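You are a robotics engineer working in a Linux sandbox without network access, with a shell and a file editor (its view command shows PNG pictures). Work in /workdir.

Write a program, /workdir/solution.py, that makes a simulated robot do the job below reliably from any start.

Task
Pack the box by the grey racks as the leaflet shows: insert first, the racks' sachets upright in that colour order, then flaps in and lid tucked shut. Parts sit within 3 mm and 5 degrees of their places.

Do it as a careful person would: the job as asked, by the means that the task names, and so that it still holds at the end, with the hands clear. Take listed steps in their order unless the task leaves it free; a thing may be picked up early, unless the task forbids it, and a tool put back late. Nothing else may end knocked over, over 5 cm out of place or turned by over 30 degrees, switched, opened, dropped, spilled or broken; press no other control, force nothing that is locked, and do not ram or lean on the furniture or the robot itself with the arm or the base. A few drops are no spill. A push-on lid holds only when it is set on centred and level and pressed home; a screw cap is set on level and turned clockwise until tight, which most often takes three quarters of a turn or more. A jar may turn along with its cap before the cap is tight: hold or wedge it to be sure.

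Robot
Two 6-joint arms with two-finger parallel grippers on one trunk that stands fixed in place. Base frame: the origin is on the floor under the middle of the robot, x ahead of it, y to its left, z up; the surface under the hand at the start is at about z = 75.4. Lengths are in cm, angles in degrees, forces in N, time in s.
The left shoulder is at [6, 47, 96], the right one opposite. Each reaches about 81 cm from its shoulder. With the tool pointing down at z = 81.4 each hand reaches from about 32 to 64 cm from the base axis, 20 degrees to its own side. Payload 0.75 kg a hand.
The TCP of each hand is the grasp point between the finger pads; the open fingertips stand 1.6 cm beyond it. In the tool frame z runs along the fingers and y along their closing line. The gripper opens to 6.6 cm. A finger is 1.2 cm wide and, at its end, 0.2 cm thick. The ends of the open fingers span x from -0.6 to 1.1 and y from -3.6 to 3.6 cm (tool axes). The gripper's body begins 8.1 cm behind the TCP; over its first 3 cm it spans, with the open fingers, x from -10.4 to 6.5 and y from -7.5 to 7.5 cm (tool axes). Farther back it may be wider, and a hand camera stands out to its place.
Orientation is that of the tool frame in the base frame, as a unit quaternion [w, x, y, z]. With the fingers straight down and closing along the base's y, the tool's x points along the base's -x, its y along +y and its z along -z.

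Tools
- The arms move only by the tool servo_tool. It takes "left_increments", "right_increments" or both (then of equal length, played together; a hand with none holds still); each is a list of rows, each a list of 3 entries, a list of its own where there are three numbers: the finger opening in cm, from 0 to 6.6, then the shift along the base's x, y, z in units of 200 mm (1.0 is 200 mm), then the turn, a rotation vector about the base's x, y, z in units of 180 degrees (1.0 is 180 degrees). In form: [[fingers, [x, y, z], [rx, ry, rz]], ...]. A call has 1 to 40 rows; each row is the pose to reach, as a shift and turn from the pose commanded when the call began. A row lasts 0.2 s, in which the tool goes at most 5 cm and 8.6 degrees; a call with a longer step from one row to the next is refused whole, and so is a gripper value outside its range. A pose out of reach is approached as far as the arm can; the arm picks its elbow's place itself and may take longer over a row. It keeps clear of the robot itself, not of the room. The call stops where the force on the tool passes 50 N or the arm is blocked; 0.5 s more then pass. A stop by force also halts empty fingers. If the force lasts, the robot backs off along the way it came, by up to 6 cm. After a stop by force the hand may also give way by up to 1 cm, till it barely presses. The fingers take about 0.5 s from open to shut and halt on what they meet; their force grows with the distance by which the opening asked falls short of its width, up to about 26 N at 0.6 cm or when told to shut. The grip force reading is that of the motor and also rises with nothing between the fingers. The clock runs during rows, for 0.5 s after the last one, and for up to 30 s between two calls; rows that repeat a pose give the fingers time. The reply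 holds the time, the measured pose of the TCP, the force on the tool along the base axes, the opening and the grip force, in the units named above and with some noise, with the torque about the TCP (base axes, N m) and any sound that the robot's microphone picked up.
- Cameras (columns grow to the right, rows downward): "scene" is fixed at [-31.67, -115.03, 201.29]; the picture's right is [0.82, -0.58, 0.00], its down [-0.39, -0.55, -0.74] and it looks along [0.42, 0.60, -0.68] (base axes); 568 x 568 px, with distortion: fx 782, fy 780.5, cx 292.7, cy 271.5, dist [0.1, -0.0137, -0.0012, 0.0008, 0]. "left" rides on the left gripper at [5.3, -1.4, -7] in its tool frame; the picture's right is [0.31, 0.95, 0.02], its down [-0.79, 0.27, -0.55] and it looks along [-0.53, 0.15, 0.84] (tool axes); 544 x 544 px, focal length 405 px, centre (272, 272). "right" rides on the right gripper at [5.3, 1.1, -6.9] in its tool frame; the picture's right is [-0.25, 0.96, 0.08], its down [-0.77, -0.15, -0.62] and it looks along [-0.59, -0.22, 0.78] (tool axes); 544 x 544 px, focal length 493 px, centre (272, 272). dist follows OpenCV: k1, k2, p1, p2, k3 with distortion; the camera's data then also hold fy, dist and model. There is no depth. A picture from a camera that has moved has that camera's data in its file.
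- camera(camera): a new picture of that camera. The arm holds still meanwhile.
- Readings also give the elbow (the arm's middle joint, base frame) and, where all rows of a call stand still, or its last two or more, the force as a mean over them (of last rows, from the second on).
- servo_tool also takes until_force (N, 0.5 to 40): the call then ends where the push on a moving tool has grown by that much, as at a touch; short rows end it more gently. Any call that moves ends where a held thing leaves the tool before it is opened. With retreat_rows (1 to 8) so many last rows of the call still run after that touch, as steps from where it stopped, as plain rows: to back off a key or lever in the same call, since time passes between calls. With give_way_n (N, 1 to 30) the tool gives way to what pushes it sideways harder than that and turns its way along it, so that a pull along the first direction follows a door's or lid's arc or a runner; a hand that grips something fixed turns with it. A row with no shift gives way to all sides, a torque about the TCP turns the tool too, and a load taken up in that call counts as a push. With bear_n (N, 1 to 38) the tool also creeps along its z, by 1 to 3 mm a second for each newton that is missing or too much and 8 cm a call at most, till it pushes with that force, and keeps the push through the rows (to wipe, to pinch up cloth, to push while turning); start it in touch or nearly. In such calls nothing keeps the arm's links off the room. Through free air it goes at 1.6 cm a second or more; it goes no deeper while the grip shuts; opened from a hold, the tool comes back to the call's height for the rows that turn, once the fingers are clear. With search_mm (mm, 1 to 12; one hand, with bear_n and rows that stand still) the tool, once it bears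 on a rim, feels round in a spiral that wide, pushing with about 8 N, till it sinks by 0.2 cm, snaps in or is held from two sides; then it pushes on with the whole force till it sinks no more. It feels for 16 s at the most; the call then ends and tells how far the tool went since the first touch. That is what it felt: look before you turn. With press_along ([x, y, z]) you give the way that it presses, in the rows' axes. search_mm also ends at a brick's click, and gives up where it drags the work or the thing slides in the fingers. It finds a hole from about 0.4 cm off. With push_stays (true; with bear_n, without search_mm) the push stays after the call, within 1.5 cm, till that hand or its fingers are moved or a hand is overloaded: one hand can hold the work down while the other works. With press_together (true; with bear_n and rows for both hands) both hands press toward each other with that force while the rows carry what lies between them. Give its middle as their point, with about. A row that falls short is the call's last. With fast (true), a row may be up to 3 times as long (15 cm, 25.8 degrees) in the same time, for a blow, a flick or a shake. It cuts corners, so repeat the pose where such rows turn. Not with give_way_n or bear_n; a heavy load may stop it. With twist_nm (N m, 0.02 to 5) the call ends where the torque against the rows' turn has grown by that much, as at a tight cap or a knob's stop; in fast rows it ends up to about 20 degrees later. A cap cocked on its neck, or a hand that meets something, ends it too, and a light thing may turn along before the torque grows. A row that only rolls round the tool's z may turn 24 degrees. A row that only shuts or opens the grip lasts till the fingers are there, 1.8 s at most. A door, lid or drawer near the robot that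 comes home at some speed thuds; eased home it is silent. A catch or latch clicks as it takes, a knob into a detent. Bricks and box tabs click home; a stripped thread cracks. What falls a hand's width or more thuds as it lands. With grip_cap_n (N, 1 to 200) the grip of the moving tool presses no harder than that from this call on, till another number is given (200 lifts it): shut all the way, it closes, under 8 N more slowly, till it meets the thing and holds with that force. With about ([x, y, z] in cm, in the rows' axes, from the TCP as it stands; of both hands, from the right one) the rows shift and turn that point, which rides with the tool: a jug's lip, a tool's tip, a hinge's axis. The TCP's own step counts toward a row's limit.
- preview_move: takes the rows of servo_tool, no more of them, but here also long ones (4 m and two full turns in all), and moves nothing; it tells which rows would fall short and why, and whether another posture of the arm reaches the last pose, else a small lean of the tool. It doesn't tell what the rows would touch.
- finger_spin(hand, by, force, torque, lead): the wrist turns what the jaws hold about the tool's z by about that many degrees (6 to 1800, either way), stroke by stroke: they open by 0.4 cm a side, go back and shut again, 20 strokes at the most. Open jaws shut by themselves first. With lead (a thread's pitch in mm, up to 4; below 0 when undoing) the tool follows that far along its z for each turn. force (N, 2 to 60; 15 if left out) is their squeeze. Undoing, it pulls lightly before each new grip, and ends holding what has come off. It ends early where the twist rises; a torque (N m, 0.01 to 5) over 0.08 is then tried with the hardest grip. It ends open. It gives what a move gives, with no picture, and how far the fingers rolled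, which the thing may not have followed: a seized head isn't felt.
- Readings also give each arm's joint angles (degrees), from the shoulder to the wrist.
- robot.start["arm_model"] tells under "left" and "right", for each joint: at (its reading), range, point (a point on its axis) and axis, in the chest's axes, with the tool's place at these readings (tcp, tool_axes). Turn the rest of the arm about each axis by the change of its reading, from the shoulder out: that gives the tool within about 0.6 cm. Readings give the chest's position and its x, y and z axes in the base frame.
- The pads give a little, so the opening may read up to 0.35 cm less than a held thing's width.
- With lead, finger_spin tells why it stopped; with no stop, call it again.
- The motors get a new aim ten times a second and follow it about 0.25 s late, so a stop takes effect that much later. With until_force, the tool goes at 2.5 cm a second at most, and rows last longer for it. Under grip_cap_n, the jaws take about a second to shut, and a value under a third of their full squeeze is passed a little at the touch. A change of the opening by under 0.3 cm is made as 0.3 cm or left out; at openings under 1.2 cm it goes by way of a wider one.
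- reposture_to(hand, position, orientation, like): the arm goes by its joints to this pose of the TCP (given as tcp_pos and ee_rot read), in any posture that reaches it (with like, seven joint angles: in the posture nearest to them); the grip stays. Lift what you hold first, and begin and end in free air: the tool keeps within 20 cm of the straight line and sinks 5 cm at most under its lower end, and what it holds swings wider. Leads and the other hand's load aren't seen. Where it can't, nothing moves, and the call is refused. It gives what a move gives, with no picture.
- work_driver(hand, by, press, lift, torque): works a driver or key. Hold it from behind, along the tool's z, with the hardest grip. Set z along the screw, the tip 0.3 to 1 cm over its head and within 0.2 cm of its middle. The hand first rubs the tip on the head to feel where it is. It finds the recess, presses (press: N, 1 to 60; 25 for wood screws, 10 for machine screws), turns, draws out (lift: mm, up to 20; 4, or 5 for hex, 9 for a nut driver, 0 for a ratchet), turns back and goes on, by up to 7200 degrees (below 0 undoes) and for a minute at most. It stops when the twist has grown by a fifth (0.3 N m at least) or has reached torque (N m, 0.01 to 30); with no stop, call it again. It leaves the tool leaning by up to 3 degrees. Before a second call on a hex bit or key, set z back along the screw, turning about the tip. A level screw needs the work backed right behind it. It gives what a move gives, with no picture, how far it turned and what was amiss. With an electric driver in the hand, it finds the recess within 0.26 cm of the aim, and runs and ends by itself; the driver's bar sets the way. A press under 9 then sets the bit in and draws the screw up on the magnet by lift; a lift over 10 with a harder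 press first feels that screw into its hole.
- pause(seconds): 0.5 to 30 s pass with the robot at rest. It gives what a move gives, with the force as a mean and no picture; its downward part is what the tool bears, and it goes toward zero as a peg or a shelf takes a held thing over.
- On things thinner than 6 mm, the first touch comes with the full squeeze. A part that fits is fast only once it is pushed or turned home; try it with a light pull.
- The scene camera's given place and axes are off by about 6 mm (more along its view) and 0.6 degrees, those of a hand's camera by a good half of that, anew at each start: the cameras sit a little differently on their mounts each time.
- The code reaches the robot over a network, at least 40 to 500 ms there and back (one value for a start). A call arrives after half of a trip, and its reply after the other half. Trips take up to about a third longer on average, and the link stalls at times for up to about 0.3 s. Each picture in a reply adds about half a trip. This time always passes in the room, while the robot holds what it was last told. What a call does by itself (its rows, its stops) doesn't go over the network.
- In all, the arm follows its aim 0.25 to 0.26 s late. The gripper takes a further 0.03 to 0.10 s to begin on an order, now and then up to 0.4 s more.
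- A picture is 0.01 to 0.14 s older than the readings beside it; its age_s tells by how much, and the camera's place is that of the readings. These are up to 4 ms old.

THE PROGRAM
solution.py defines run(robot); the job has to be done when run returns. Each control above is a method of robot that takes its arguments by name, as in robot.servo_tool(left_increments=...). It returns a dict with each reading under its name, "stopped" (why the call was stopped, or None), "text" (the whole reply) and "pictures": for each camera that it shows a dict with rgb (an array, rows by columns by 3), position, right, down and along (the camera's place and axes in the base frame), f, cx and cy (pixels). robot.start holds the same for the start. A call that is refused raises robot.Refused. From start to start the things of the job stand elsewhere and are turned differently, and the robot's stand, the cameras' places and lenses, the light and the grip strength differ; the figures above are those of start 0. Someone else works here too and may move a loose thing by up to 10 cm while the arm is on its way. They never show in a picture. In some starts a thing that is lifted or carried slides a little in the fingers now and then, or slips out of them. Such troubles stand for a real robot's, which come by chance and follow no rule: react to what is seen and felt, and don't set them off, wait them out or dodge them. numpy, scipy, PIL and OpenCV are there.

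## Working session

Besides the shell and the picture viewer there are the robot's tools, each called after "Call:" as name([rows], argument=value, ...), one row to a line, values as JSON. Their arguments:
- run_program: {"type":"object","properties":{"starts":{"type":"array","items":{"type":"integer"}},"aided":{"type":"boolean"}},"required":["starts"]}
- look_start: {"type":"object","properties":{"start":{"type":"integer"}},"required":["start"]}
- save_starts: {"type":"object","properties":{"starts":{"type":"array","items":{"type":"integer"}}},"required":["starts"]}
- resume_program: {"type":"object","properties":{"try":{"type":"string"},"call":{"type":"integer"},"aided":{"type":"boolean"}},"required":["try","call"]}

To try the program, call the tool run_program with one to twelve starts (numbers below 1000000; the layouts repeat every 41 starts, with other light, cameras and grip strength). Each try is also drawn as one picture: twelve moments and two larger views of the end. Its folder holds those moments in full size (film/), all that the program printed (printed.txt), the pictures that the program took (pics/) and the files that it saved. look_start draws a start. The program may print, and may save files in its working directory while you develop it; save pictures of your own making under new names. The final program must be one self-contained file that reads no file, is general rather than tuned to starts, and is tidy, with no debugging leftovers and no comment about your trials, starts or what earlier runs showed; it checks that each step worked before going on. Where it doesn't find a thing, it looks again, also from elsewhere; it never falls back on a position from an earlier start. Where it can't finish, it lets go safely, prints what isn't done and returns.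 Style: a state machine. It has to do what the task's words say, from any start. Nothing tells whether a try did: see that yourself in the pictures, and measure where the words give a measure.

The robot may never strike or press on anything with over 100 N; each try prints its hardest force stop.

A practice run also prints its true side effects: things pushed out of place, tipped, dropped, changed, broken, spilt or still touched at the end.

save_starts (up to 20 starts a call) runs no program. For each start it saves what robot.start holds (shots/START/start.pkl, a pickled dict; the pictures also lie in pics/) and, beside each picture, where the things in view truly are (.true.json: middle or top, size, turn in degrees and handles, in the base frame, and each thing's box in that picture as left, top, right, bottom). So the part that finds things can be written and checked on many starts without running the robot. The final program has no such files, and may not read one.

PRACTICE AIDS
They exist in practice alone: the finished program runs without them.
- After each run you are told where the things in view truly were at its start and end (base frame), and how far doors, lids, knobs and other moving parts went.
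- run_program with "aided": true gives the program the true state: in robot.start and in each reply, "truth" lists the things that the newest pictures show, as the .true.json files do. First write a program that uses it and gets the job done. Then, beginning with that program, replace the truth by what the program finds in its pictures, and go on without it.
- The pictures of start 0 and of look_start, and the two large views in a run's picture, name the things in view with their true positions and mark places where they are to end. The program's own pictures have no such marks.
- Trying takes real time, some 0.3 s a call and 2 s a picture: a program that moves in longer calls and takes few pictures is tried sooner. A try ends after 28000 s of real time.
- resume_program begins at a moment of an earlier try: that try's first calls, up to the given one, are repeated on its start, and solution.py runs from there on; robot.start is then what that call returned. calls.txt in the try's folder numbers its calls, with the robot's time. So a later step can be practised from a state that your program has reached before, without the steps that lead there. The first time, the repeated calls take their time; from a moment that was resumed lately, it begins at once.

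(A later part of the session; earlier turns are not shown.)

Call:
run_program(starts=[246,247,248,249,291,251,252,253,254,255,256,299], aided=true)

```text
start 246: the program ran to its end; ended at 820 s after 483 calls; force stops 0; side effects: none; picture: runs/067_start246/film.png
truly, at the start (base frame, cm): variety box middle [42.1, -5.0, 78.7], turned -96.0 degrees; slotted insert middle [48.4, 19.1, 76.7], turned 73.0 degrees; orange sachet middle [34.6, 16.8, 79.1]; orange sachet middle [32.5, -28.4, 79.1]; lemon sachet middle [35.6, 19.8, 79.1]; lemon sachet middle [31.4, -31.3, 79.1]; apple sachet middle [34.8, -22.6, 79.1]; apple sachet middle [33.7, -25.5, 79.1]; berry sachet middle [37.6, 25.7, 79.1]; berry sachet middle [35.9, -19.7, 79.1]; grape sachet middle [33.6, 13.9, 79.1]; grape sachet middle [37.5, 22.4, 79.1]; variety box left dust flap middle [43.1, 2.5, 83.1], turned to 118.0 degrees (shut 0.0, open 150.0); variety box right dust flap middle [41.5, -12.6, 83.1], turned to 118.0 degrees (shut 0.0, open 150.0); variety box tuck flap middle [51.3, -6.0, 92.4], turned to 62.0 degrees (shut 10.0, open 80.0); variety box lid middle [49.4, -5.8, 86.8], turned to 115.0 degrees (shut 0.0, open 115.0)
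truly, at the end (base frame, cm): variety box middle [34.6, 1.5, 78.7], turned -91.0 degrees; slotted insert middle [34.8, 1.4, 76.9], turned 89.0 degrees; orange sachet middle [34.9, 7.1, 78.7]; orange sachet middle [34.9, 6.1, 78.7]; lemon sachet middle [34.8, 4.6, 78.7]; lemon sachet middle [35.0, 3.4, 78.7]; apple sachet middle [34.8, 2.1, 78.7]; apple sachet middle [34.7, 0.6, 78.7]; berry sachet middle [34.7, -0.5, 78.7]; berry sachet middle [34.8, -2.0, 78.7]; grape sachet middle [34.8, -4.2, 78.7]; grape sachet middle [34.6, -2.9, 78.7]; leaflet middle [48.4, -34.2, 89.1], turned -90.0 degrees; sachet rack middle [33.7, -25.5, 76.8], turned -111.0 degrees; sachet rack middle [35.6, 19.8, 76.8], turned -109.0 degrees; variety box left dust flap middle [35.0, 7.3, 82.0], turned to 0.9 degrees (shut 0.0, open 150.0)
truly, parts that move: variety box left dust flap turns from 0 (shut) to 150 (open) degrees: 118 at the start, -0 to 118 on the way, 0.9 at the end; variety box right dust flap turns from 0 (shut) to 150 (open) degrees: 118 at the start, -0 to 120.5 on the way, 0.9 at the end; variety box tuck flap turns from 10 (shut) to 80 (open) degrees: 62 at the start, -12 to 64.9 on the way, 10 at the end; variety box lid turns from 0 (shut) to 115 (open) degrees: 115 at the start, -0 to 116.2 on the way, -0 at the end; rear open box tuck flap turns from 10 (shut) to 80 (open) degrees: 62 at the start, 62 to 62 on the way, 62 at the end
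The box is packed and shut.

start 247: the program ran to its end; ended at 958 s after 572 calls; force stops 0; side effects: none; picture: runs/067_start247/film.png
truly, at the start (base frame, cm): variety box middle [46.2, 0.6, 78.4], turned -103.0 degrees; slotted insert middle [52.3, 17.6, 76.4], turned -111.0 degrees; orange sachet middle [41.9, -23.1, 78.9]; orange sachet middle [39.0, 26.8, 78.9]; lemon sachet middle [39.1, 17.4, 78.9]; lemon sachet middle [39.1, 20.5, 78.9]; apple sachet middle [39.2, 14.3, 78.9]; apple sachet middle [43.1, -26.0, 78.9]; berry sachet middle [37.3, 23.6, 78.9]; berry sachet middle [39.5, -17.3, 78.9]; grape sachet middle [44.3, -28.8, 78.9]; grape sachet middle [40.7, -20.2, 78.9]; variety box right dust flap middle [44.8, -6.9, 82.9], turned to 118.0 degrees (shut 0.0, open 150.0); variety box tuck flap middle [55.4, -1.6, 92.1], turned to 62.0 degrees (shut 10.0, open 80.0); variety box lid middle [53.5, -1.1, 86.6], turned to 115.0 degrees (shut 0.0, open 115.0); variety box left dust flap middle [48.2, 7.9, 82.9], turned to 118.0 degrees (shut 0.0, open 150.0)
truly, at the end (base frame, cm): variety box middle [44.1, -2.8, 78.4], turned -70.0 degrees; slotted insert middle [44.2, -2.7, 76.6], turned -69.0 degrees; orange sachet middle [42.5, 1.4, 78.4]; orange sachet middle [42.0, 2.6, 78.4]; lemon sachet middle [43.5, -1.0, 78.4]; lemon sachet middle [43.2, 0.2, 78.4]; apple sachet middle [44.0, -2.0, 78.4]; apple sachet middle [44.4, -3.3, 78.4]; berry sachet middle [44.9, -4.4, 78.4]; berry sachet middle [45.2, -5.5, 78.4]; grape sachet middle [45.8, -7.7, 78.6]; grape sachet middle [45.3, -6.6, 78.3]; sachet rack middle [39.1, 20.5, 76.5], turned -89.0 degrees; sachet rack middle [41.9, -23.1, 76.5], turned -67.0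 degrees; leaflet middle [57.7, -32.3, 89.5], turned -92.0 degrees; variety box left dust flap middle [42.4, 2.7, 81.7], turned to 0.9 degrees (shut 0.0, open 150.0)
truly, parts that move: variety box right dust flap turns from 0 (shut) to 150 (open) degrees: 118 at the start, -0 to 118 on the way, 0.9 at the end; variety box tuck flap turns from 10 (shut) to 80 (open) degrees: 62 at the start, -12 to 63.2 on the way, 9.8 at the end; variety box lid turns from 0 (shut) to 115 (open) degrees: 115 at the start, -0 to 115.5 on the way, 0.1 at the end; variety box left dust flap turns from 0 (shut) to 150 (open) degrees: 118 at the start, -0 to 118 on the way, 0.9 at the end; rear open box tuck flap turns from 10 (shut) to 80 (open) degrees: 62 at the start, 62 to 62 on the way, 62 at the end
check_sachet: the box has moved
The box is packed and shut.

start 248: the program ran to its end; ended at 860 s after 478 calls; force stops 0; side effects: none; picture: runs/067_start248/film.png
truly, at the start (base frame, cm): variety box middle [44.2, -3.0, 78.7], turned -90.0 degrees; slotted insert middle [49.6, 15.2, 76.7], turned -86.0 degrees; orange sachet middle [35.2, -19.6, 79.1]; orange sachet middle [36.9, 22.6, 79.1]; lemon sachet middle [37.1, 16.3, 79.1]; lemon sachet middle [37.8, 10.1, 79.1]; apple sachet middle [35.9, -16.6, 79.1]; apple sachet middle [37.2, 13.2, 79.1]; berry sachet middle [34.5, -22.6, 79.1]; berry sachet middle [36.5, -13.5, 79.1]; grape sachet middle [37.0, 19.4, 79.1]; grape sachet middle [33.8, -25.7, 79.1]; variety box right dust flap middle [44.4, -10.6, 83.1], turned to 118.0 degrees (shut 0.0, open 150.0); variety box left dust flap middle [44.5, 4.6, 83.1], turned to 118.0 degrees (shut 0.0, open 150.0); sachet rack middle [35.2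, -19.6, 76.8], turned -103.0 degrees; variety box tuck flap middle [53.5, -3.1, 92.4], turned to 62.0 degrees (shut 10.0, open 80.0)
truly, at the end (base frame, cm): variety box middle [37.9, -1.5, 78.7], turned -92.0 degrees; slotted insert middle [37.9, -1.4, 76.9], turned -92.0 degrees; orange sachet middle [38.1, 3.0, 78.7]; orange sachet middle [38.2, 4.3, 78.7]; lemon sachet middle [38.1, 1.7, 78.7]; lemon sachet middle [37.9, 0.3, 78.7]; apple sachet middle [37.8, -2.0, 78.7]; apple sachet middle [37.9, -0.9, 78.7]; berry sachet middle [37.8, -4.6, 78.7]; berry sachet middle [37.9, -3.5, 78.7]; grape sachet middle [37.8, -5.9, 78.7]; grape sachet middle [37.8, -7.1, 78.7]; leaflet middle [49.4, -34.9, 90.6], turned -88.0 degrees; sachet rack middle [35.2, -19.6, 76.8], turned -103.0 degrees; sachet rack middle [37.1, 16.3, 76.8], turned -88.0 degrees; variety box left dust flap middle [38.3, 4.2, 82.0], turned to 0.9 degrees (shut 0.0, open 150.0)
truly, parts that move: variety box right dust flap turns from 0 (shut) to 150 (open) degrees: 118 at the start, -0 to 124.8 on the way, 0.9 at the end; variety box left dust flap turns from 0 (shut) to 150 (open) degrees: 118 at the start, -0 to 118 on the way, 0.9 at the end; variety box tuck flap turns from 10 (shut) to 80 (open) degrees: 62 at the start, -1.5 to 64.9 on the way, 10 at the end; variety box lid turns from 0 (shut) to 115 (open) degrees: 115 at the start, -0 to 115.4 on the way, -0 at the end
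The box is packed and shut.

start 249: the program ran to its end; ended at 815 s after 472 calls; force stops 0; side effects: none; picture: runs/067_start249/film.png
truly, at the start (base frame, cm): variety box middle [46.7, 7.5, 78.2], turned -74.0 degrees; slotted insert middle [47.5, 31.7, 76.2], turned -88.0 degrees; orange sachet middle [32.3, 27.7, 78.7]; orange sachet middle [37.9, -11.9, 78.7]; lemon sachet middle [37.2, -2.5, 78.7]; lemon sachet middle [32.2, 21.5, 78.7]; apple sachet middle [37.5, -8.7, 78.7]; apple sachet middle [37.4, -5.6, 78.7]; berry sachet middle [31.8, 30.9, 78.7]; berry sachet middle [32.4, 34.0, 78.7]; grape sachet middle [32.2, 24.6, 78.7]; grape sachet middle [37.8, -15.0, 78.7]; leaflet middle [53.1, -25.1, 88.8], turned -95.0 degrees; sachet rack middle [37.5, -8.7, 76.3], turned -87.0 degrees; variety box right dust flap middle [49.1, 0.2, 82.6], turned to 118.0 degrees (shut 0.0, open 150.0); rear open box tuck flap middle [67.3, -16.6, 92.0], turned to 62.0 degrees (shut 10.0, open 80.0)
truly, at the end (base frame, cm): variety box middle [37.4, 9.2, 78.2], turned -66.0 degrees; slotted insert middle [37.3, 9.1, 76.4], turned -66.0 degrees; orange sachet middle [34.9, 14.5, 78.2]; orange sachet middle [35.4, 13.0, 78.2]; lemon sachet middle [36.6, 11.0, 78.2]; lemon sachet middle [36.1, 12.2, 78.2]; apple sachet middle [37.7, 8.6, 78.2]; apple sachet middle [37.2, 9.6, 78.2]; berry sachet middle [38.7, 6.2, 78.2]; berry sachet middle [38.3, 7.3, 78.2]; grape sachet middle [39.1, 5.1, 78.2]; grape sachet middle [39.6, 3.9, 78.2]; sachet rack middle [32.3, 27.7, 76.3], turned -91.0 degrees; sachet rack middle [37.5, -8.7, 76.3], turned -87.0 degrees; variety box left dust flap middle [35.3, 14.6, 81.5], turned to 0.9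 degrees (shut 0.0, open 150.0); leaflet middle [53.1, -25.1, 88.8], turned -95.0 degrees
truly, parts that move: variety box right dust flap turns from 0 (shut) to 150 (open) degrees: 118 at the start, -0 to 118 on the way, 0.9 at the end; rear open box tuck flap turns from 10 (shut) to 80 (open) degrees: 62 at the start, 62 to 62 on the way, 62 at the end; variety box left dust flap turns from 0 (shut) to 150 (open) degrees: 118 at the start, -0 to 118.1 on the way, 0.9 at the end; variety box tuck flap turns from 10 (shut) to 80 (open) degrees: 62 at the start, -12 to 62.6 on the way, 9.9 at the end; variety box lid turns from 0 (shut) to 115 (open) degrees: 115 at the start, -0 to 115.4 on the way, -0 at the end
The box is packed and shut.

start 291: the program ran to its end; ended at 1007 s after 592 calls; force stops 0; side effects: none; picture: runs/067_start291/film.png
truly, at the start (base frame, cm): variety box middle [51.4, 3.2, 77.8], turned -66.0 degrees; slotted insert middle [61.7, 22.5, 75.9], turned -82.0 degrees; orange sachet middle [45.3, 19.4, 78.3]; orange sachet middle [46.3, -14.4, 78.3]; lemon sachet middle [49.4, 27.4, 78.3]; lemon sachet middle [48.7, -19.9, 78.3]; apple sachet middle [44.0, 16.7, 78.3]; apple sachet middle [49.9, -22.6, 78.3]; berry sachet middle [46.7, 22.0, 78.3]; berry sachet middle [45.1, -11.6, 78.3]; grape sachet middle [47.8, 24.9, 78.3]; grape sachet middle [47.5, -17.1, 78.3]; variety box left dust flap middle [48.6, 10.0, 82.1], turned to 118.0 degrees (shut 0.0, open 150.0); variety box tuck flap middle [59.6, 6.9, 91.0], turned to 62.0 degrees (shut 10.0, open 80.0); variety box lid middle [57.9, 6.1, 85.7], turned to 115.0 degrees (shut 0.0, open 115.0); sachet rack middle [46.7, 22.0, 76.0], turned -117.0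 degrees
truly, at the end (base frame, cm): variety box middle [48.3, 6.1, 77.8], turned -81.0 degrees; slotted insert middle [48.4, 6.0, 76.1], turned -81.0 degrees; orange sachet middle [47.7, 11.6, 77.8]; orange sachet middle [47.9, 10.2, 77.8]; lemon sachet middle [47.9, 9.0, 77.8]; lemon sachet middle [48.2, 7.8, 77.8]; apple sachet middle [48.4, 6.7, 77.8]; apple sachet middle [48.4, 5.5, 77.8]; berry sachet middle [48.8, 4.4, 77.8]; berry sachet middle [49.0, 3.1, 77.8]; grape sachet middle [49.1, 1.9, 77.8]; grape sachet middle [49.1, 0.6, 77.8]; sachet rack middle [46.7, 22.0, 76.0], turned -117.0 degrees; variety box left dust flap middle [47.7, 11.7, 81.0], turned to 0.9 degrees (shut 0.0, open 150.0); sachet rack middle [47.5, -17.1, 76.0], turned -67.0 degrees; variety box tuck flap middle [43.6, 5.4, 80.2], turned to 10.0 degrees (shut 10.0, open 80.0)
truly, parts that move: variety box left dust flap turns from 0 (shut) to 150 (open) degrees: 118 at the start, -0 to 119.2 on the way, 0.9 at the end; variety box tuck flap turns from 10 (shut) to 80 (open) degrees: 62 at the start, 3.4 to 65.7 on the way, 10 at the end; variety box lid turns from 0 (shut) to 115 (open) degrees: 115 at the start, -0 to 115.7 on the way, -0 at the end; variety box right dust flap turns from 0 (shut) to 150 (open) degrees: 118 at the start, -0 to 118 on the way, 0.9 at the end; rear open box tuck flap turns from 10 (shut) to 80 (open) degrees: 62 at the start, 62 to 62 on the way, 62 at the end
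survey: the leaflet can't be read
The box is packed and shut.

start 251: the program ran to its end; ended at 762 s after 468 calls; force stops 0; side effects: none; picture: runs/067_start251/film.png
truly, at the start (base frame, cm): variety box middle [39.1, 8.9, 78.4], turned -103.0 degrees; slotted insert middle [49.8, 29.8, 76.5], turned -96.0 degrees; orange sachet middle [36.3, -18.8, 78.8]; orange sachet middle [38.7, -7.2, 78.8]; lemon sachet middle [38.0, -13.2, 78.8]; lemon sachet middle [38.2, 26.6, 78.8]; apple sachet middle [37.5, 35.4, 78.8]; apple sachet middle [36.6, -15.8, 78.8]; berry sachet middle [38.7, 32.5, 78.8]; berry sachet middle [37.6, 23.5, 78.8]; grape sachet middle [38.0, 29.5, 78.8]; grape sachet middle [38.0, -10.1, 78.8]; variety box right dust flap middle [37.7, 1.8, 82.6], turned to 118.0 degrees (shut 0.0, open 150.0); variety box tuck flap middle [47.7, 6.9, 91.4], turned to 62.0 degrees (shut 10.0, open 80.0); variety box lid middle [45.9, 7.3, 86.1], turned to 115.0 degrees (shut 0.0, open 115.0); variety box left dust flap middle [40.9, 15.8, 82.6], turned to 118.0 degrees (shut 0.0, open 150.0)
truly, at the end (base frame, cm): variety box middle [39.3, 6.2, 78.4], turned -67.0 degrees; slotted insert middle [39.3, 6.1, 76.7], turned -67.0 degrees; orange sachet middle [37.8, 10.0, 78.4]; orange sachet middle [37.2, 11.1, 78.4]; lemon sachet middle [38.8, 7.8, 78.4]; lemon sachet middle [38.3, 8.9, 78.4]; apple sachet middle [39.3, 6.6, 78.4]; apple sachet middle [39.8, 5.7, 78.4]; berry sachet middle [40.3, 4.5, 78.4]; berry sachet middle [40.6, 3.4, 78.4]; grape sachet middle [41.0, 2.2, 78.4]; grape sachet middle [41.5, 1.2, 78.4]; sachet rack middle [38.0, 29.5, 76.6], turned -85.0 degrees; sachet rack middle [37.3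, -13.0, 76.6], turned -103.0 degrees; leaflet middle [54.4, -22.6, 91.0], turned -81.0 degrees; variety box tuck flap middle [34.9, 4.3, 80.7], turned to 10.1 degrees (shut 10.0, open 80.0)
truly, parts that move: variety box right dust flap turns from 0 (shut) to 150 (open) degrees: 118 at the start, -0 to 118 on the way, 0.9 at the end; variety box tuck flap turns from 10 (shut) to 80 (open) degrees: 62 at the start, -7.2 to 67.3 on the way, 10.1 at the end; variety box lid turns from 0 (shut) to 115 (open) degrees: 115 at the start, -0 to 116.7 on the way, -0 at the end; variety box left dust flap turns from 0 (shut) to 150 (open) degrees: 118 at the start, -0 to 135.1 on the way, 0.9 at the end
The box is packed and shut.

start 252: the program ran to its end; ended at 1029 s after 579 calls; force stops 0; side effects: none; picture: runs/067_start252/film.png
truly, at the start (base frame, cm): variety box middle [49.4, 2.1, 79.4], turned -77.0 degrees; slotted insert middle [54.5, 27.9, 77.4], turned -79.0 degrees; orange sachet middle [45.2, -13.6, 79.9]; orange sachet middle [45.0, -20.0, 79.9]; lemon sachet middle [40.3, 30.3, 79.9]; lemon sachet middle [42.8, -22.8, 79.9]; apple sachet middle [38.2, 17.7, 79.9]; apple sachet middle [39.4, 20.8, 79.9]; berry sachet middle [42.0, -25.9, 79.9]; berry sachet middle [44.4, -16.6, 79.9]; grape sachet middle [38.5, 24.1, 79.9]; grape sachet middle [39.1, 27.5, 79.9]; variety box left dust flap middle [47.8, 9.7, 83.9], turned to 118.0 degrees (shut 0.0, open 150.0); sachet rack middle [43.1, -19.6, 77.5], turned -105.0 degrees; sachet rack middle [39.3, 24.0, 77.5], turned -100.0 degrees; variety box tuck flap middle [58.6, 4.3, 93.4], turned to 62.0 degrees (shut 10.0, open 80.0)
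truly, at the end (base frame, cm): variety box middle [39.8, 0.4, 79.4], turned -92.0 degrees; slotted insert middle [39.9, 0.4, 77.6], turned -92.0 degrees; orange sachet middle [39.9, 6.5, 79.4]; orange sachet middle [39.9, 5.3, 79.4]; lemon sachet middle [40.1, 3.7, 79.4]; lemon sachet middle [40.0, 2.4, 79.4]; apple sachet middle [39.8, -0.2, 79.4]; apple sachet middle [40.0, 1.0, 79.4]; berry sachet middle [39.8, -2.7, 79.4]; berry sachet middle [39.7, -1.5, 79.4]; grape sachet middle [39.8, -5.4, 79.4]; grape sachet middle [39.5, -4.0, 79.4]; sachet rack middle [39.3, 24.0, 77.5], turned -100.0 degrees; sachet rack middle [43.1, -19.6, 77.5], turned -105.0 degrees; variety box right dust flap middle [39.8, -5.5, 82.8], turned to 0.9 degrees (shut 0.0, open 150.0); variety box tuck flap middle [34.7, 0.6, 81.9], turned to 9.9 degrees (shut 10.0, open 80.0)
truly, parts that move: variety box left dust flap turns from 0 (shut) to 150 (open) degrees: 118 at the start, -0 to 125.9 on the way, 0.9 at the end; variety box tuck flap turns from 10 (shut) to 80 (open) degrees: 62 at the start, -12 to 76 on the way, 9.9 at the end; variety box right dust flap turns from 0 (shut) to 150 (open) degrees: 118 at the start, -0 to 125.4 on the way, 0.9 at the end; variety box lid turns from 0 (shut) to 115 (open) degrees: 115 at the start, -0 to 116.5 on the way, 0 at the end
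check_sachet: the box can't be seen
take_sachet: the purple sachet isn't where it was
The box is packed and shut.

start 253: the program ran to its end; ended at 837 s after 465 calls; force stops 0; side effects: none; picture: runs/067_start253/film.png
truly, at the start (base frame, cm): variety box middle [46.3, 1.1, 78.6], turned -119.0 degrees; slotted insert middle [46.7, 18.6, 76.6], turned -98.0 degrees; orange sachet middle [33.7, 15.7, 79.0]; orange sachet middle [34.8, -22.0, 79.0]; lemon sachet middle [34.5, 28.3, 79.0]; lemon sachet middle [35.0, -25.2, 79.0]; apple sachet middle [33.2, -15.8, 79.0]; apple sachet middle [34.3, 25.2, 79.0]; berry sachet middle [33.8, -18.9, 79.0]; berry sachet middle [34.1, 22.0, 79.0]; grape sachet middle [34.4, 18.8, 79.0]; grape sachet middle [36.7, -28.1, 79.0]; variety box left dust flap middle [50.2, 7.7, 83.1], turned to 118.0 degrees (shut 0.0, open 150.0); variety box right dust flap middle [42.8, -5.8, 83.1], turned to 118.0 degrees (shut 0.0, open 150.0); sachet rack middle [34.1, 22.0, 76.7], turned -94.0 degrees; variety box tuck flap middle [54.5, -3.4, 92.5], turned to 62.0 degrees (shut 10.0, open 80.0)
truly, at the end (base frame, cm): variety box middle [35.8, 0.7, 78.6], turned -91.0 degrees; slotted insert middle [35.8, 0.6, 76.8], turned -91.0 degrees; orange sachet middle [36.0, 6.3, 78.6]; orange sachet middle [36.0, 5.0, 78.6]; lemon sachet middle [35.9, 3.7, 78.6]; lemon sachet middle [35.9, 2.4, 78.6]; apple sachet middle [35.9, -0.2, 78.6]; apple sachet middle [35.9, 1.1, 78.6]; berry sachet middle [35.9, -2.8, 78.6]; berry sachet middle [35.9, -1.5, 78.6]; grape sachet middle [35.9, -3.9, 78.6]; grape sachet middle [35.6, -5.3, 78.6]; sachet rack middle [34.1, 22.0, 76.7], turned -94.0 degrees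; sachet rack middle [34.4, -22.0, 76.7], turned -79.0 degrees; leaflet middle [53.6, -29.9, 89.6], turned -89.0 degrees; variety box left dust flap middle [36.2, 6.6, 81.9], turned to 0.9 degrees (shut 0.0, open 150.0)
truly, parts that move: variety box left dust flap turns from 0 (shut) to 150 (open) degrees: 118 at the start, -0 to 118 on the way, 0.9 at the end; variety box right dust flap turns from 0 (shut) to 150 (open) degrees: 118 at the start, -0 to 118 on the way, 0.9 at the end; variety box tuck flap turns from 10 (shut) to 80 (open) degrees: 62 at the start, -6.6 to 80 on the way, 10 at the end; variety box lid turns from 0 (shut) to 115 (open) degrees: 114.7 at the start, -0 to 115.7 on the way, -0 at the end
The box is packed and shut.

start 254: the program ran to its end; ended at 856 s after 517 calls; force stops 0; side effects: none; picture: runs/067_start254/film.png
truly, at the start (base frame, cm): variety box middle [43.2, -3.2, 78.6], turned -101.0 degrees; slotted insert middle [49.3, 19.0, 76.6], turned -92.0 degrees; orange sachet middle [37.4, 15.5, 79.1]; orange sachet middle [36.3, 18.7, 79.1]; lemon sachet middle [34.5, -18.6, 79.1]; lemon sachet middle [36.6, 12.5, 79.1]; apple sachet middle [37.9, 24.9, 79.1]; apple sachet middle [34.7, -24.8, 79.1]; berry sachet middle [35.9, 22.0, 79.1]; berry sachet middle [34.6, -21.7, 79.1]; grape sachet middle [34.8, -27.9, 79.1]; grape sachet middle [34.9, -31.1, 79.1]; variety box right dust flap middle [42.0, -10.8, 83.0], turned to 118.0 degrees (shut 0.0, open 150.0); variety box tuck flap middle [52.4, -4.9, 92.3], turned to 62.0 degrees (shut 10.0, open 80.0); variety box lid middle [50.5, -4.6, 86.8], turned to 115.0 degrees (shut 0.0, open 115.0); variety box left dust flap middle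 [44.8, 4.2, 83.0], turned to 118.0 degrees (shut 0.0, open 150.0)
truly, at the end (base frame, cm): variety box middle [40.2, 0.0, 78.6], turned -90.0 degrees; slotted insert middle [40.2, 0.0, 76.8], turned -90.0 degrees; orange sachet middle [40.3, 4.5, 78.6]; orange sachet middle [40.2, 5.7, 78.6]; lemon sachet middle [40.3, 1.8, 78.6]; lemon sachet middle [40.3, 3.1, 78.6]; apple sachet middle [40.1, 0.5, 78.6]; apple sachet middle [40.3, -0.8, 78.6]; berry sachet middle [40.4, -2.0, 78.6]; berry sachet middle [40.3, -3.2, 78.6]; grape sachet middle [40.3, -4.3, 78.6]; grape sachet middle [40.3, -5.6, 78.6]; sachet rack middle [34.7, -24.8, 76.7], turned -88.0 degrees; leaflet middle [51.6, -34.9, 90.6], turned -92.0 degrees; sachet rack middle [36.7, 18.7, 76.7], turned -97.0 degrees; variety box left dust flap middle [40.4, 5.8, 81.9], turned to 0.9 degrees (shut 0.0, open 150.0)
truly, parts that move: variety box right dust flap turns from 0 (shut) to 150 (open) degrees: 118 at the start, -0 to 120.1 on the way, 0.9 at the end; variety box tuck flap turns from 10 (shut) to 80 (open) degrees: 62 at the start, -5.2 to 64.3 on the way, 9.9 at the end; variety box lid turns from 0 (shut) to 115 (open) degrees: 115 at the start, -0 to 115.4 on the way, -0 at the end; variety box left dust flap turns from 0 (shut) to 150 (open) degrees: 118 at the start, -0 to 122.4 on the way, 0.9 at the end
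take_insert: the insert isn't under the hand
The box is packed and shut.

start 255: the program ran to its end; ended at 1247 s after 652 calls; force stops 0; side effects: none; picture: runs/067_start255/film.png
truly, at the start (base frame, cm): variety box middle [44.2, 9.0, 78.2], turned -124.0 degrees; slotted insert middle [47.8, 27.8, 76.3], turned -89.0 degrees; orange sachet middle [31.7, 24.7, 78.6]; orange sachet middle [38.8, -11.9, 78.6]; lemon sachet middle [32.4, 27.7, 78.6]; lemon sachet middle [31.6, 21.8, 78.6]; apple sachet middle [39.5, -14.8, 78.6]; apple sachet middle [32.2, 33.6, 78.6]; berry sachet middle [40.1, -17.7, 78.6]; berry sachet middle [38.2, -9.0, 78.6]; grape sachet middle [40.7, -20.6, 78.6]; grape sachet middle [32.1, 30.6, 78.6]; variety box tuck flap middle [51.5, 4.0, 91.2], turned to 62.0 degrees (shut 10.0, open 80.0); variety box right dust flap middle [40.3, 2.9, 82.4], turned to 118.0 degrees (shut 0.0, open 150.0); variety box lid middle [50.0, 5.1, 85.9], turned to 115.0 degrees (shut 0.0, open 115.0); variety box left dust flap middle [48.4, 14.9, 82.4], turned to 118.0 degrees (shut 0.0, open 150.0)
truly, at the end (base frame, cm): variety box middle [31.6, 3.3, 78.2], turned -80.0 degrees; slotted insert middle [31.7, 3.3, 76.5], turned -79.0 degrees; orange sachet middle [30.9, 8.7, 78.2]; orange sachet middle [30.9, 7.6, 78.2]; lemon sachet middle [31.3, 6.4, 78.2]; lemon sachet middle [31.5, 5.2, 78.2]; apple sachet middle [31.9, 2.8, 78.2]; apple sachet middle [31.7, 3.9, 78.2]; berry sachet middle [32.4, 0.4, 78.2]; berry sachet middle [32.2, 1.5, 78.2]; grape sachet middle [32.9, -2.0, 78.2]; grape sachet middle [32.4, -0.7, 78.2]; variety box right dust flap middle [32.8, -2.0, 81.3], turned to 1.2 degrees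 (shut 0.0, open 150.0); variety box tuck flap middle [26.2, 2.3, 81.1], turned to 63.3 degrees (shut 10.0, open 80.0); variety box lid middle [31.6, 3.3, 81.5], turned to 0.9 degrees (shut 0.0, open 115.0); sachet rack middle [39.5, -14.8, 76.4], turned -78.0 degrees
truly, parts that move: variety box tuck flap turns from 10 (shut) to 80 (open) degrees: 62 at the start, -12 to 80 on the way, 63.3 at the end; variety box right dust flap turns from 0 (shut) to 150 (open) degrees: 118 at the start, -0 to 124.6 on the way, 1.2 at the end; variety box lid turns from 0 (shut) to 115 (open) degrees: 115 at the start, 0.5 to 115.2 on the way, 0.9 at the end; variety box left dust flap turns from 0 (shut) to 150 (open) degrees: 118 at the start, -0 to 118 on the way, 1.2 at the end
take_sachet: the left hand was stopped: stopped in row 4 (left hand): the held thing left the tool; the commanded pose is now the measured one
check_lid: the box has moved
Not done: the lid isn't tucked shut.

start 256: the program ran to its end; ended at 809 s after 471 calls; force stops 0; side effects: none; picture: runs/067_start256/film.png
truly, at the start (base frame, cm): variety box middle [46.9, -1.5, 78.2], turned -104.0 degrees; slotted insert middle [54.4, 17.9, 76.2], turned -97.0 degrees; orange sachet middle [38.3, -30.9, 78.7]; orange sachet middle [37.5, 11.6, 78.7]; lemon sachet middle [38.4, 20.9, 78.7]; lemon sachet middle [37.3, -21.6, 78.7]; apple sachet middle [37.2, 8.5, 78.7]; apple sachet middle [37.3, -18.5, 78.7]; berry sachet middle [38.1, 17.8, 78.7]; berry sachet middle [37.4, -24.7, 78.7]; grape sachet middle [37.8, 14.7, 78.7]; grape sachet middle [37.5, -27.8, 78.7]; variety box right dust flap middle [45.3, -9.0, 82.6], turned to 118.0 degrees (shut 0.0, open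 150.0); variety box tuck flap middle [56.0, -3.8, 91.9], turned to 62.0 degrees (shut 10.0, open 80.0); variety box lid middle [54.1, -3.3, 86.4], turned to 115.0 degrees (shut 0.0, open 115.0); sachet rack middle [37.4, -24.7, 76.3], turned -88.0 degrees
truly, at the end (base frame, cm): variety box middle [39.7, -2.8, 78.2], turned -93.0 degrees; slotted insert middle [39.7, -2.8, 76.4], turned -93.0 degrees; orange sachet middle [40.1, 1.6, 78.2]; orange sachet middle [40.1, 2.9, 78.2]; lemon sachet middle [40.0, 0.3, 78.2]; lemon sachet middle [39.9, -1.0, 78.2]; apple sachet middle [39.8, -2.1, 78.2]; apple sachet middle [39.8, -3.5, 78.2]; berry sachet middle [39.7, -4.7, 78.2]; berry sachet middle [39.7, -5.9, 78.2]; grape sachet middle [39.5, -7.2, 78.2]; grape sachet middle [39.5, -8.5, 78.2]; sachet rack middle [37.4, -24.7, 76.3], turned -88.0 degrees; sachet rack middle [37.8, 14.7, 76.3], turned -96.0 degrees; leaflet middle [53.0, -36.1, 90.5], turned -91.0 degrees; variety box left dust flap middle [40.2, 3.0, 81.5], turned to 0.9 degrees (shut 0.0, open 150.0)
truly, parts that move: variety box right dust flap turns from 0 (shut) to 150 (open) degrees: 118 at the start, -0 to 134.6 on the way, 0.9 at the end; variety box tuck flap turns from 10 (shut) to 80 (open) degrees: 62 at the start, -3 to 70 on the way, 10 at the end; variety box lid turns from 0 (shut) to 115 (open) degrees: 115 at the start, -0 to 115.4 on the way, -0 at the end; variety box left dust flap turns from 0 (shut) to 150 (open) degrees: 118 at the start, -0 to 118 on the way, 0.9 at the end
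The box is packed and shut.

start 299: the program ran to its end; ended at 1117 s after 655 calls; force stops 0; side effects: none; picture: runs/067_start299/film.png
truly, at the start (base frame, cm): variety box middle [50.3, 9.6, 78.5], turned -97.0 degrees; slotted insert middle [55.7, 30.1, 76.6], turned -70.0 degrees; orange sachet middle [40.4, 30.7, 78.9]; orange sachet middle [44.3, -12.6, 78.9]; lemon sachet middle [43.6, -3.3, 78.9]; lemon sachet middle [39.9, 27.7, 78.9]; apple sachet middle [41.6, 36.5, 78.9]; apple sachet middle [45.8, -0.7, 78.9]; berry sachet middle [45.2, -6.6, 78.9]; berry sachet middle [44.4, -9.6, 78.9]; grape sachet middle [42.2, 39.4, 78.9]; grape sachet middle [41.0, 33.6, 78.9]; sachet rack middle [45.2, -6.6, 76.7], turned -99.0 degrees; variety box right dust flap middle [49.7, 2.4, 82.7], turned to 118.0 degrees (shut 0.0, open 150.0); leaflet middle [59.5, -18.7, 89.0], turned -89.0 degrees; variety box left dust flap middle [51.4, 16.8, 82.7], turned to 118.0 degrees (shut 0.0, open 150.0)
truly, at the end (base frame, cm): variety box middle [40.3, 8.1, 78.4], turned -65.0 degrees; slotted insert middle [40.3, 8.2, 76.8], turned -65.0 degrees; orange sachet middle [38.3, 13.3, 78.5]; orange sachet middle [38.7, 12.1, 78.5]; lemon sachet middle [39.8, 9.9, 78.5]; lemon sachet middle [39.3, 11.0, 78.5]; apple sachet middle [40.6, 7.8, 78.5]; berry sachet middle [41.3, 6.6, 78.5]; berry sachet middle [41.8, 5.5, 78.5]; grape sachet middle [42.1, 4.5, 78.5]; grape sachet middle [42.8, 3.4, 78.5]; sachet rack middle [41.0, 33.6, 76.7], turned -101.0 degrees; variety box tuck flap middle [35.9, 6.1, 80.8], turned to 10.0 degrees (shut 10.0, open 80.0); variety box lid middle [40.3, 8.1, 81.8], turned to -0.0 degrees (shut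 0.0, open 115.0); sachet rack middle [45.2, -6.6, 76.7], turned -99.0 degrees; variety box left dust flap middle [38.2, 13.2, 81.6], turned to 0.9 degrees (shut 0.0, open 150.0)
truly, parts that move: variety box right dust flap turns from 0 (shut) to 150 (open) degrees: 118 at the start, -0 to 150 on the way, 0.9 at the end; variety box left dust flap turns from 0 (shut) to 150 (open) degrees: 118 at the start, -0 to 120.1 on the way, 0.9 at the end; variety box tuck flap turns from 10 (shut) to 80 (open) degrees: 62 at the start, -12 to 80 on the way, 10 at the end; variety box lid turns from 0 (shut) to 115 (open) degrees: 115 at the start, -0 to 115.7 on the way, -0 at the end
aim_sachet: the box has moved
check_lid: the box has moved
The box is packed and shut.
```

```bash
cd /workdir && python3 dev/judge.py 067 | cut -c1-330; grep -n "TROUBLE" runs/067_*/notes.txt | cut -c1-150
```

```text
246 BAD max x 0.37 y -0.30 r 0.40 ang [ 1  1  0 10] place_box:12
247 BAD max x 0.20 y 0.56 r 0.60 ang [ 1  1  0 10] place_box:13 set_sachet:13 retake_sachet:3 recover:1 RELIFT:4
248 OK  max x 0.10 y 0.15 r 0.18 ang [ 1  1  0 10] place_box:12
249 BAD max x -0.28 y -0.22 r 0.36 ang [ 1  1  0 10] place_box:12
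251 OK  max x 0.26 y -0.24 r 0.29 ang [ 1  1  0 10] place_box:12
252 BAD max x 0.20 y 0.34 r 0.34 ang [ 1  1  0 10] place_box:14 take_sachet:11 set_sachet:11 recover:2 retake_sachet:1 check_lid:4 tuck_lid:2
253 OK  max x 0.18 y -0.26 r 0.31 ang [ 1  1  0 10] place_box:12
254 OK  max x 0.20 y 0.20 r 0.22 ang [ 1  1  0 10] place_box:14 take_insert:3 recover:1 set_sachet:11 retake_sachet:1 RELIFT:1
255 BAD max x 0.36 y 0.17 r 0.36 ang [ 1  1  1 63] place_box:13 take_sachet:11 recover:2 seek_sachet:1 check_lid:8 tuck_lid:7 STOPPED:1
256 OK  max x 0.17 y -0.11 r 0.19 ang [ 1  1  0 10] place_box:12
291 OK  max x 0.27 y -0.20 r 0.32 ang [ 1  1  0 10] survey:2 recover:1 place_box:12 slide_box:3 set_sachet:11 retake_sachet:1 RELIFT:1 TIGHT:1
299 BAD max x 0.38 y 0.29 r 0.40 ang [ 1  1  0 10] place_box:13 slide_box:4 aim_sachet:14 set_sachet:13 retake_sachet:3 recover:2 check_lid:5 tuck_lid:2 RELIFT:1 TIGHT:1
mean [ 0.11 -0.    0.01] std [0.12 0.15 0.03]
runs/067_start247/notes.txt:469:[485 754s] TROUBLE the box has moved
runs/067_start252/notes.txt:112:[119 204s] TROUBLE the box can't be seen
runs/067_start252/notes.txt:370:[366 614s] TROUBLE the purple sachet isn't where it was
runs/067_start254/notes.txt:45:[58 98s] TROUBLE the insert isn't under the hand
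runs/067_start255/notes.txt:195:[213 380s] TROUBLE the left hand was stopped: stopped in row 4 (left hand): the held thing left the tool; the commande
runs/067_start255/notes.txt:437:[461 846s] TROUBLE the box has moved
runs/067_start291/notes.txt:27:[39 50s] TROUBLE the leaflet can't be read
runs/067_start299/notes.txt:342:[376 606s] TROUBLE the box has moved
runs/067_start299/notes.txt:572:[604 1023s] TROUBLE the box has moved
```

```bash
cd /workdir && awk '/== lower_lid/{f=1} f' runs/067_start255/notes.txt | grep -E "==|TELL|UNDER|TRUE|  lid|TROUBLE" | sed -e 's/UNDER \[[^]]*\]/UNDER/' -e 's/flaps.*//' | cut -c1-140 | sed -n 12,75p
```

```text
[457 836s]   TELL r [-4.72 -4.41  8.25] lid 6.60 b 35.30 w 0.04 G 0.10 lean -137 [36.2, 3.4, 78.2] -73.00 0  
[458 838s]   TELL r [-4.75 -4.11 14.07] lid 34.20 b 35.30 w 0.04 G 0.10 lean -138 [36.2, 3.4, 78.2] -72.00 0  
[458 838s] == check_lid
[461 846s] TROUBLE the box has moved
[461 846s] == recover
[467 859s] == check_lid
[472 867s]   lid 34 0.71 out 0.76
[472 867s]   TRUE lid 34.20 b 35.30
[472 867s] == tuck_lid
[478 884s]   TELL l [ 6.04 -2.51  5.76] lid 34.40 b 35.30 w 0.00 G 0.10 lean 0 [35.6, 3.3, 78.2] -74.00 0  
[479 887s]   TELL r [-8.09 -2.07  8.82] lid 16.00 b 35.30 w 5.55 G 0.10 lean 6 [35.6, 3.3, 78.2] -74.00 0  
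[480 887s]   UNDER 0.89 [-0.62 -0.03 -1.69] near [-8.27 -2.5   8.46] angle 16.23 W 5.55
[480 887s]   TRUE lid 16.00 b 35.30
[482 891s]   TELL r [-6.58 -1.68  8.03] lid 13.60 b 35.40 w 4.55 G 0.10 lean 11 [35.6, 3.3, 78.2] -74.00 0  
[483 893s]   TELL r [-5.47 -1.61  8.2 ] lid 19.60 b 56.30 w 4.62 G 2.10 lean 13 [35.8, 3.6, 78.2] -76.00 0  
[484 894s]   TELL l [ 6.07 -2.47  5.79] lid 19.70 b 56.70 w 0.00 G 0.10 lean 0 [35.8, 3.6, 78.2] -76.00 0  
[485 896s]   TELL r [-4.68 -1.59  8.88] lid 25.60 b 79.50 w 4.81 G 7.10 lean 9 [35.8, 3.6, 78.1] -75.00 0  
[486 896s]   UNDER 0.78 [-0.36  0.03 -1.74] near [-4.86 -1.73  8.35] angle 25.69 W 4.81
[486 896s]   TRUE lid 25.60 b 79.50
[487 899s]   TELL r [-4.83 -1.59  8.87] lid 24.60 b 74.10 w 4.96 G 10.20 lean 7 [36.0, 3.8, 78.3] -74.00 2  
[488 899s]   UNDER 0.88 [-1.42 -0.27 -1.84] near [-3.62 -1.5   8.87] angle 34.51 W 4.96
[488 899s]   TRUE lid 24.60 b 74.10
[489 901s]   TELL r [-6.21 -1.72  7.32] lid 7.70 b 20.00 w 5.88 G 9.30 lean 6 [36.1, 3.9, 78.3] -75.00 3  
[490 901s]   UNDER 0.84 [-1.38  0.28 -2.87] near [-4.89 -1.93  6.74] angle 9.99 W 5.88
[490 901s]   TRUE lid 7.70 b 20.00
[492 908s]   UNDER 0.85 [-1.38  0.28 -2.87] near [-4.89 -1.94  6.74] angle 9.94 W 5.88
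[492 908s]   TRUE lid 8.80 b 20.00
[494 914s]   UNDER 0.81 [-1.41  0.2  -1.73] near [-4.9  -1.73  6.82] angle 11.22 W 5.88
[494 914s]   TRUE lid 9.80 b 20.00
[495 916s]   TELL r [-6.38 -1.67  7.4 ] lid 10.00 b 20.00 w 5.88 G 9.10 lean 6 [35.9, 3.4, 78.2] -76.00 0  
[496 916s]   UNDER 0.85 [ 1.5  -0.05 -3.64] near [-8.46 -1.72  7.05] angle 8.67 W 5.88
[496 916s]   TRUE lid 10.00 b 20.00
[497 919s]   TELL r [-6.26 -1.59  7.29] lid 8.50 b 20.00 w 5.88 G 10.90 lean 7 [37.0, 4.1, 78.2] -75.00 1  
[498 919s]   UNDER 0.85 [-0.52  0.24 -2.34] near [-4.9  -1.83  6.65] angle 9.87 W 5.88
[498 919s]   TRUE lid 8.50 b 20.00
[500 926s]   UNDER 0.85 [-0.5   0.23 -2.28] near [-4.9  -1.8   6.66] angle 10.11 W 5.88
[500 926s]   TRUE lid 9.40 b 20.00
[502 933s]   UNDER 0.80 [-0.52  0.12 -2.03] near [-4.88 -1.76  6.76] angle 10.97 W 5.88
[502 933s]   TRUE lid 9.40 b 20.00
[503 935s]   TELL r [-6.38 -1.49  7.52] lid 10.60 b 20.00 w 5.88 G 10.80 lean 6 [36.7, 3.6, 78.2] -75.00 0  
[504 935s]   UNDER 0.84 [-1.09  0.21 -2.68] near [-4.87 -1.89  6.91] angle 11.24 W 5.88
[504 935s]   TRUE lid 10.50 b 20.00
[506 941s]   UNDER 0.84 [-1.09  0.21 -2.58] near [-4.87 -1.89  6.91] angle 11.24 W 5.88
[506 941s]   TRUE lid 10.50 b 20.00
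[508 948s]   UNDER 0.83 [-1.08  0.19 -2.55] near [-4.86 -1.87  6.93] angle 11.50 W 5.88
[508 948s]   TRUE lid 10.50 b 20.00
[509 950s]   TELL r [-6.33 -1.61  7.55] lid 10.70 b 20.00 w 5.77 G 8.40 lean 6 [36.6, 3.3, 78.2] -74.00 0  
[510 950s]   UNDER 0.88 [ 0.09  0.17 -0.84] near [-6.29 -1.24  6.98] angle 11.51 W 5.77
[510 950s]   TRUE lid 10.70 b 20.00
[511 952s]   TELL r [-3.67 -1.58  8.42] lid 24.70 b 112.00 w 4.88 G 6.60 lean 8 [36.4, 2.9, 78.2] -69.00 1 thud 
[512 952s]   UNDER 0.91 [-0.4  -0.07  1.13] near [-3.37 -2.52  8.1 ] angle 28.78 W 4.88
[512 952s]   TRUE lid 24.80 b 112.00
[513 954s]   TELL r [-3.65 -1.75  8.42] lid 24.40 b 112.00 w 4.88 G 6.60 lean 7 [36.5, 3.0, 78.3] -68.00 2  
[514 954s]   UNDER 0.92 [0.   0.08 2.75] near [-3.67 -2.65  8.05] angle 26.79 W 4.88
[514 954s]   TRUE lid 24.30 b 112.00
[515 957s]   TELL r [-3.89 -2.    8.32] lid 22.00 b 112.00 w 4.92 G 9.80 lean 7 [36.1, 3.8, 78.1] -68.00 0  
[516 957s]   UNDER 0.93 [0.07 0.11 4.7 ] near [-4.14 -1.73  7.71] angle 22.07 W 4.92
[516 957s]   TRUE lid 22.00 b 112.00
[517 959s]   TELL r [-3.91 -2.02  8.15] lid 21.60 b 112.00 w 4.92 G 10.00 lean 7 [35.3, 3.8, 78.2] -66.00 0  
[518 959s]   UNDER 0.80 [-0.8   0.07  2.83] near [-3.92 -2.35  7.69] angle 21.54 W 4.92
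[518 959s]   TRUE lid 21.60 b 112.00
[519 961s]   TELL r [-4.04 -2.    8.11] lid 20.70 b 112.00 w 4.92 G 9.90 lean 8 [34.3, 3.8, 78.1] -66.00 0  
[520 961s]   UNDER 0.81 [-1.86  0.06  2.68] near [-3.92 -2.25  7.56] angle 20.87 W 4.92
[520 961s]   TRUE lid 20.70 b 112.00
```

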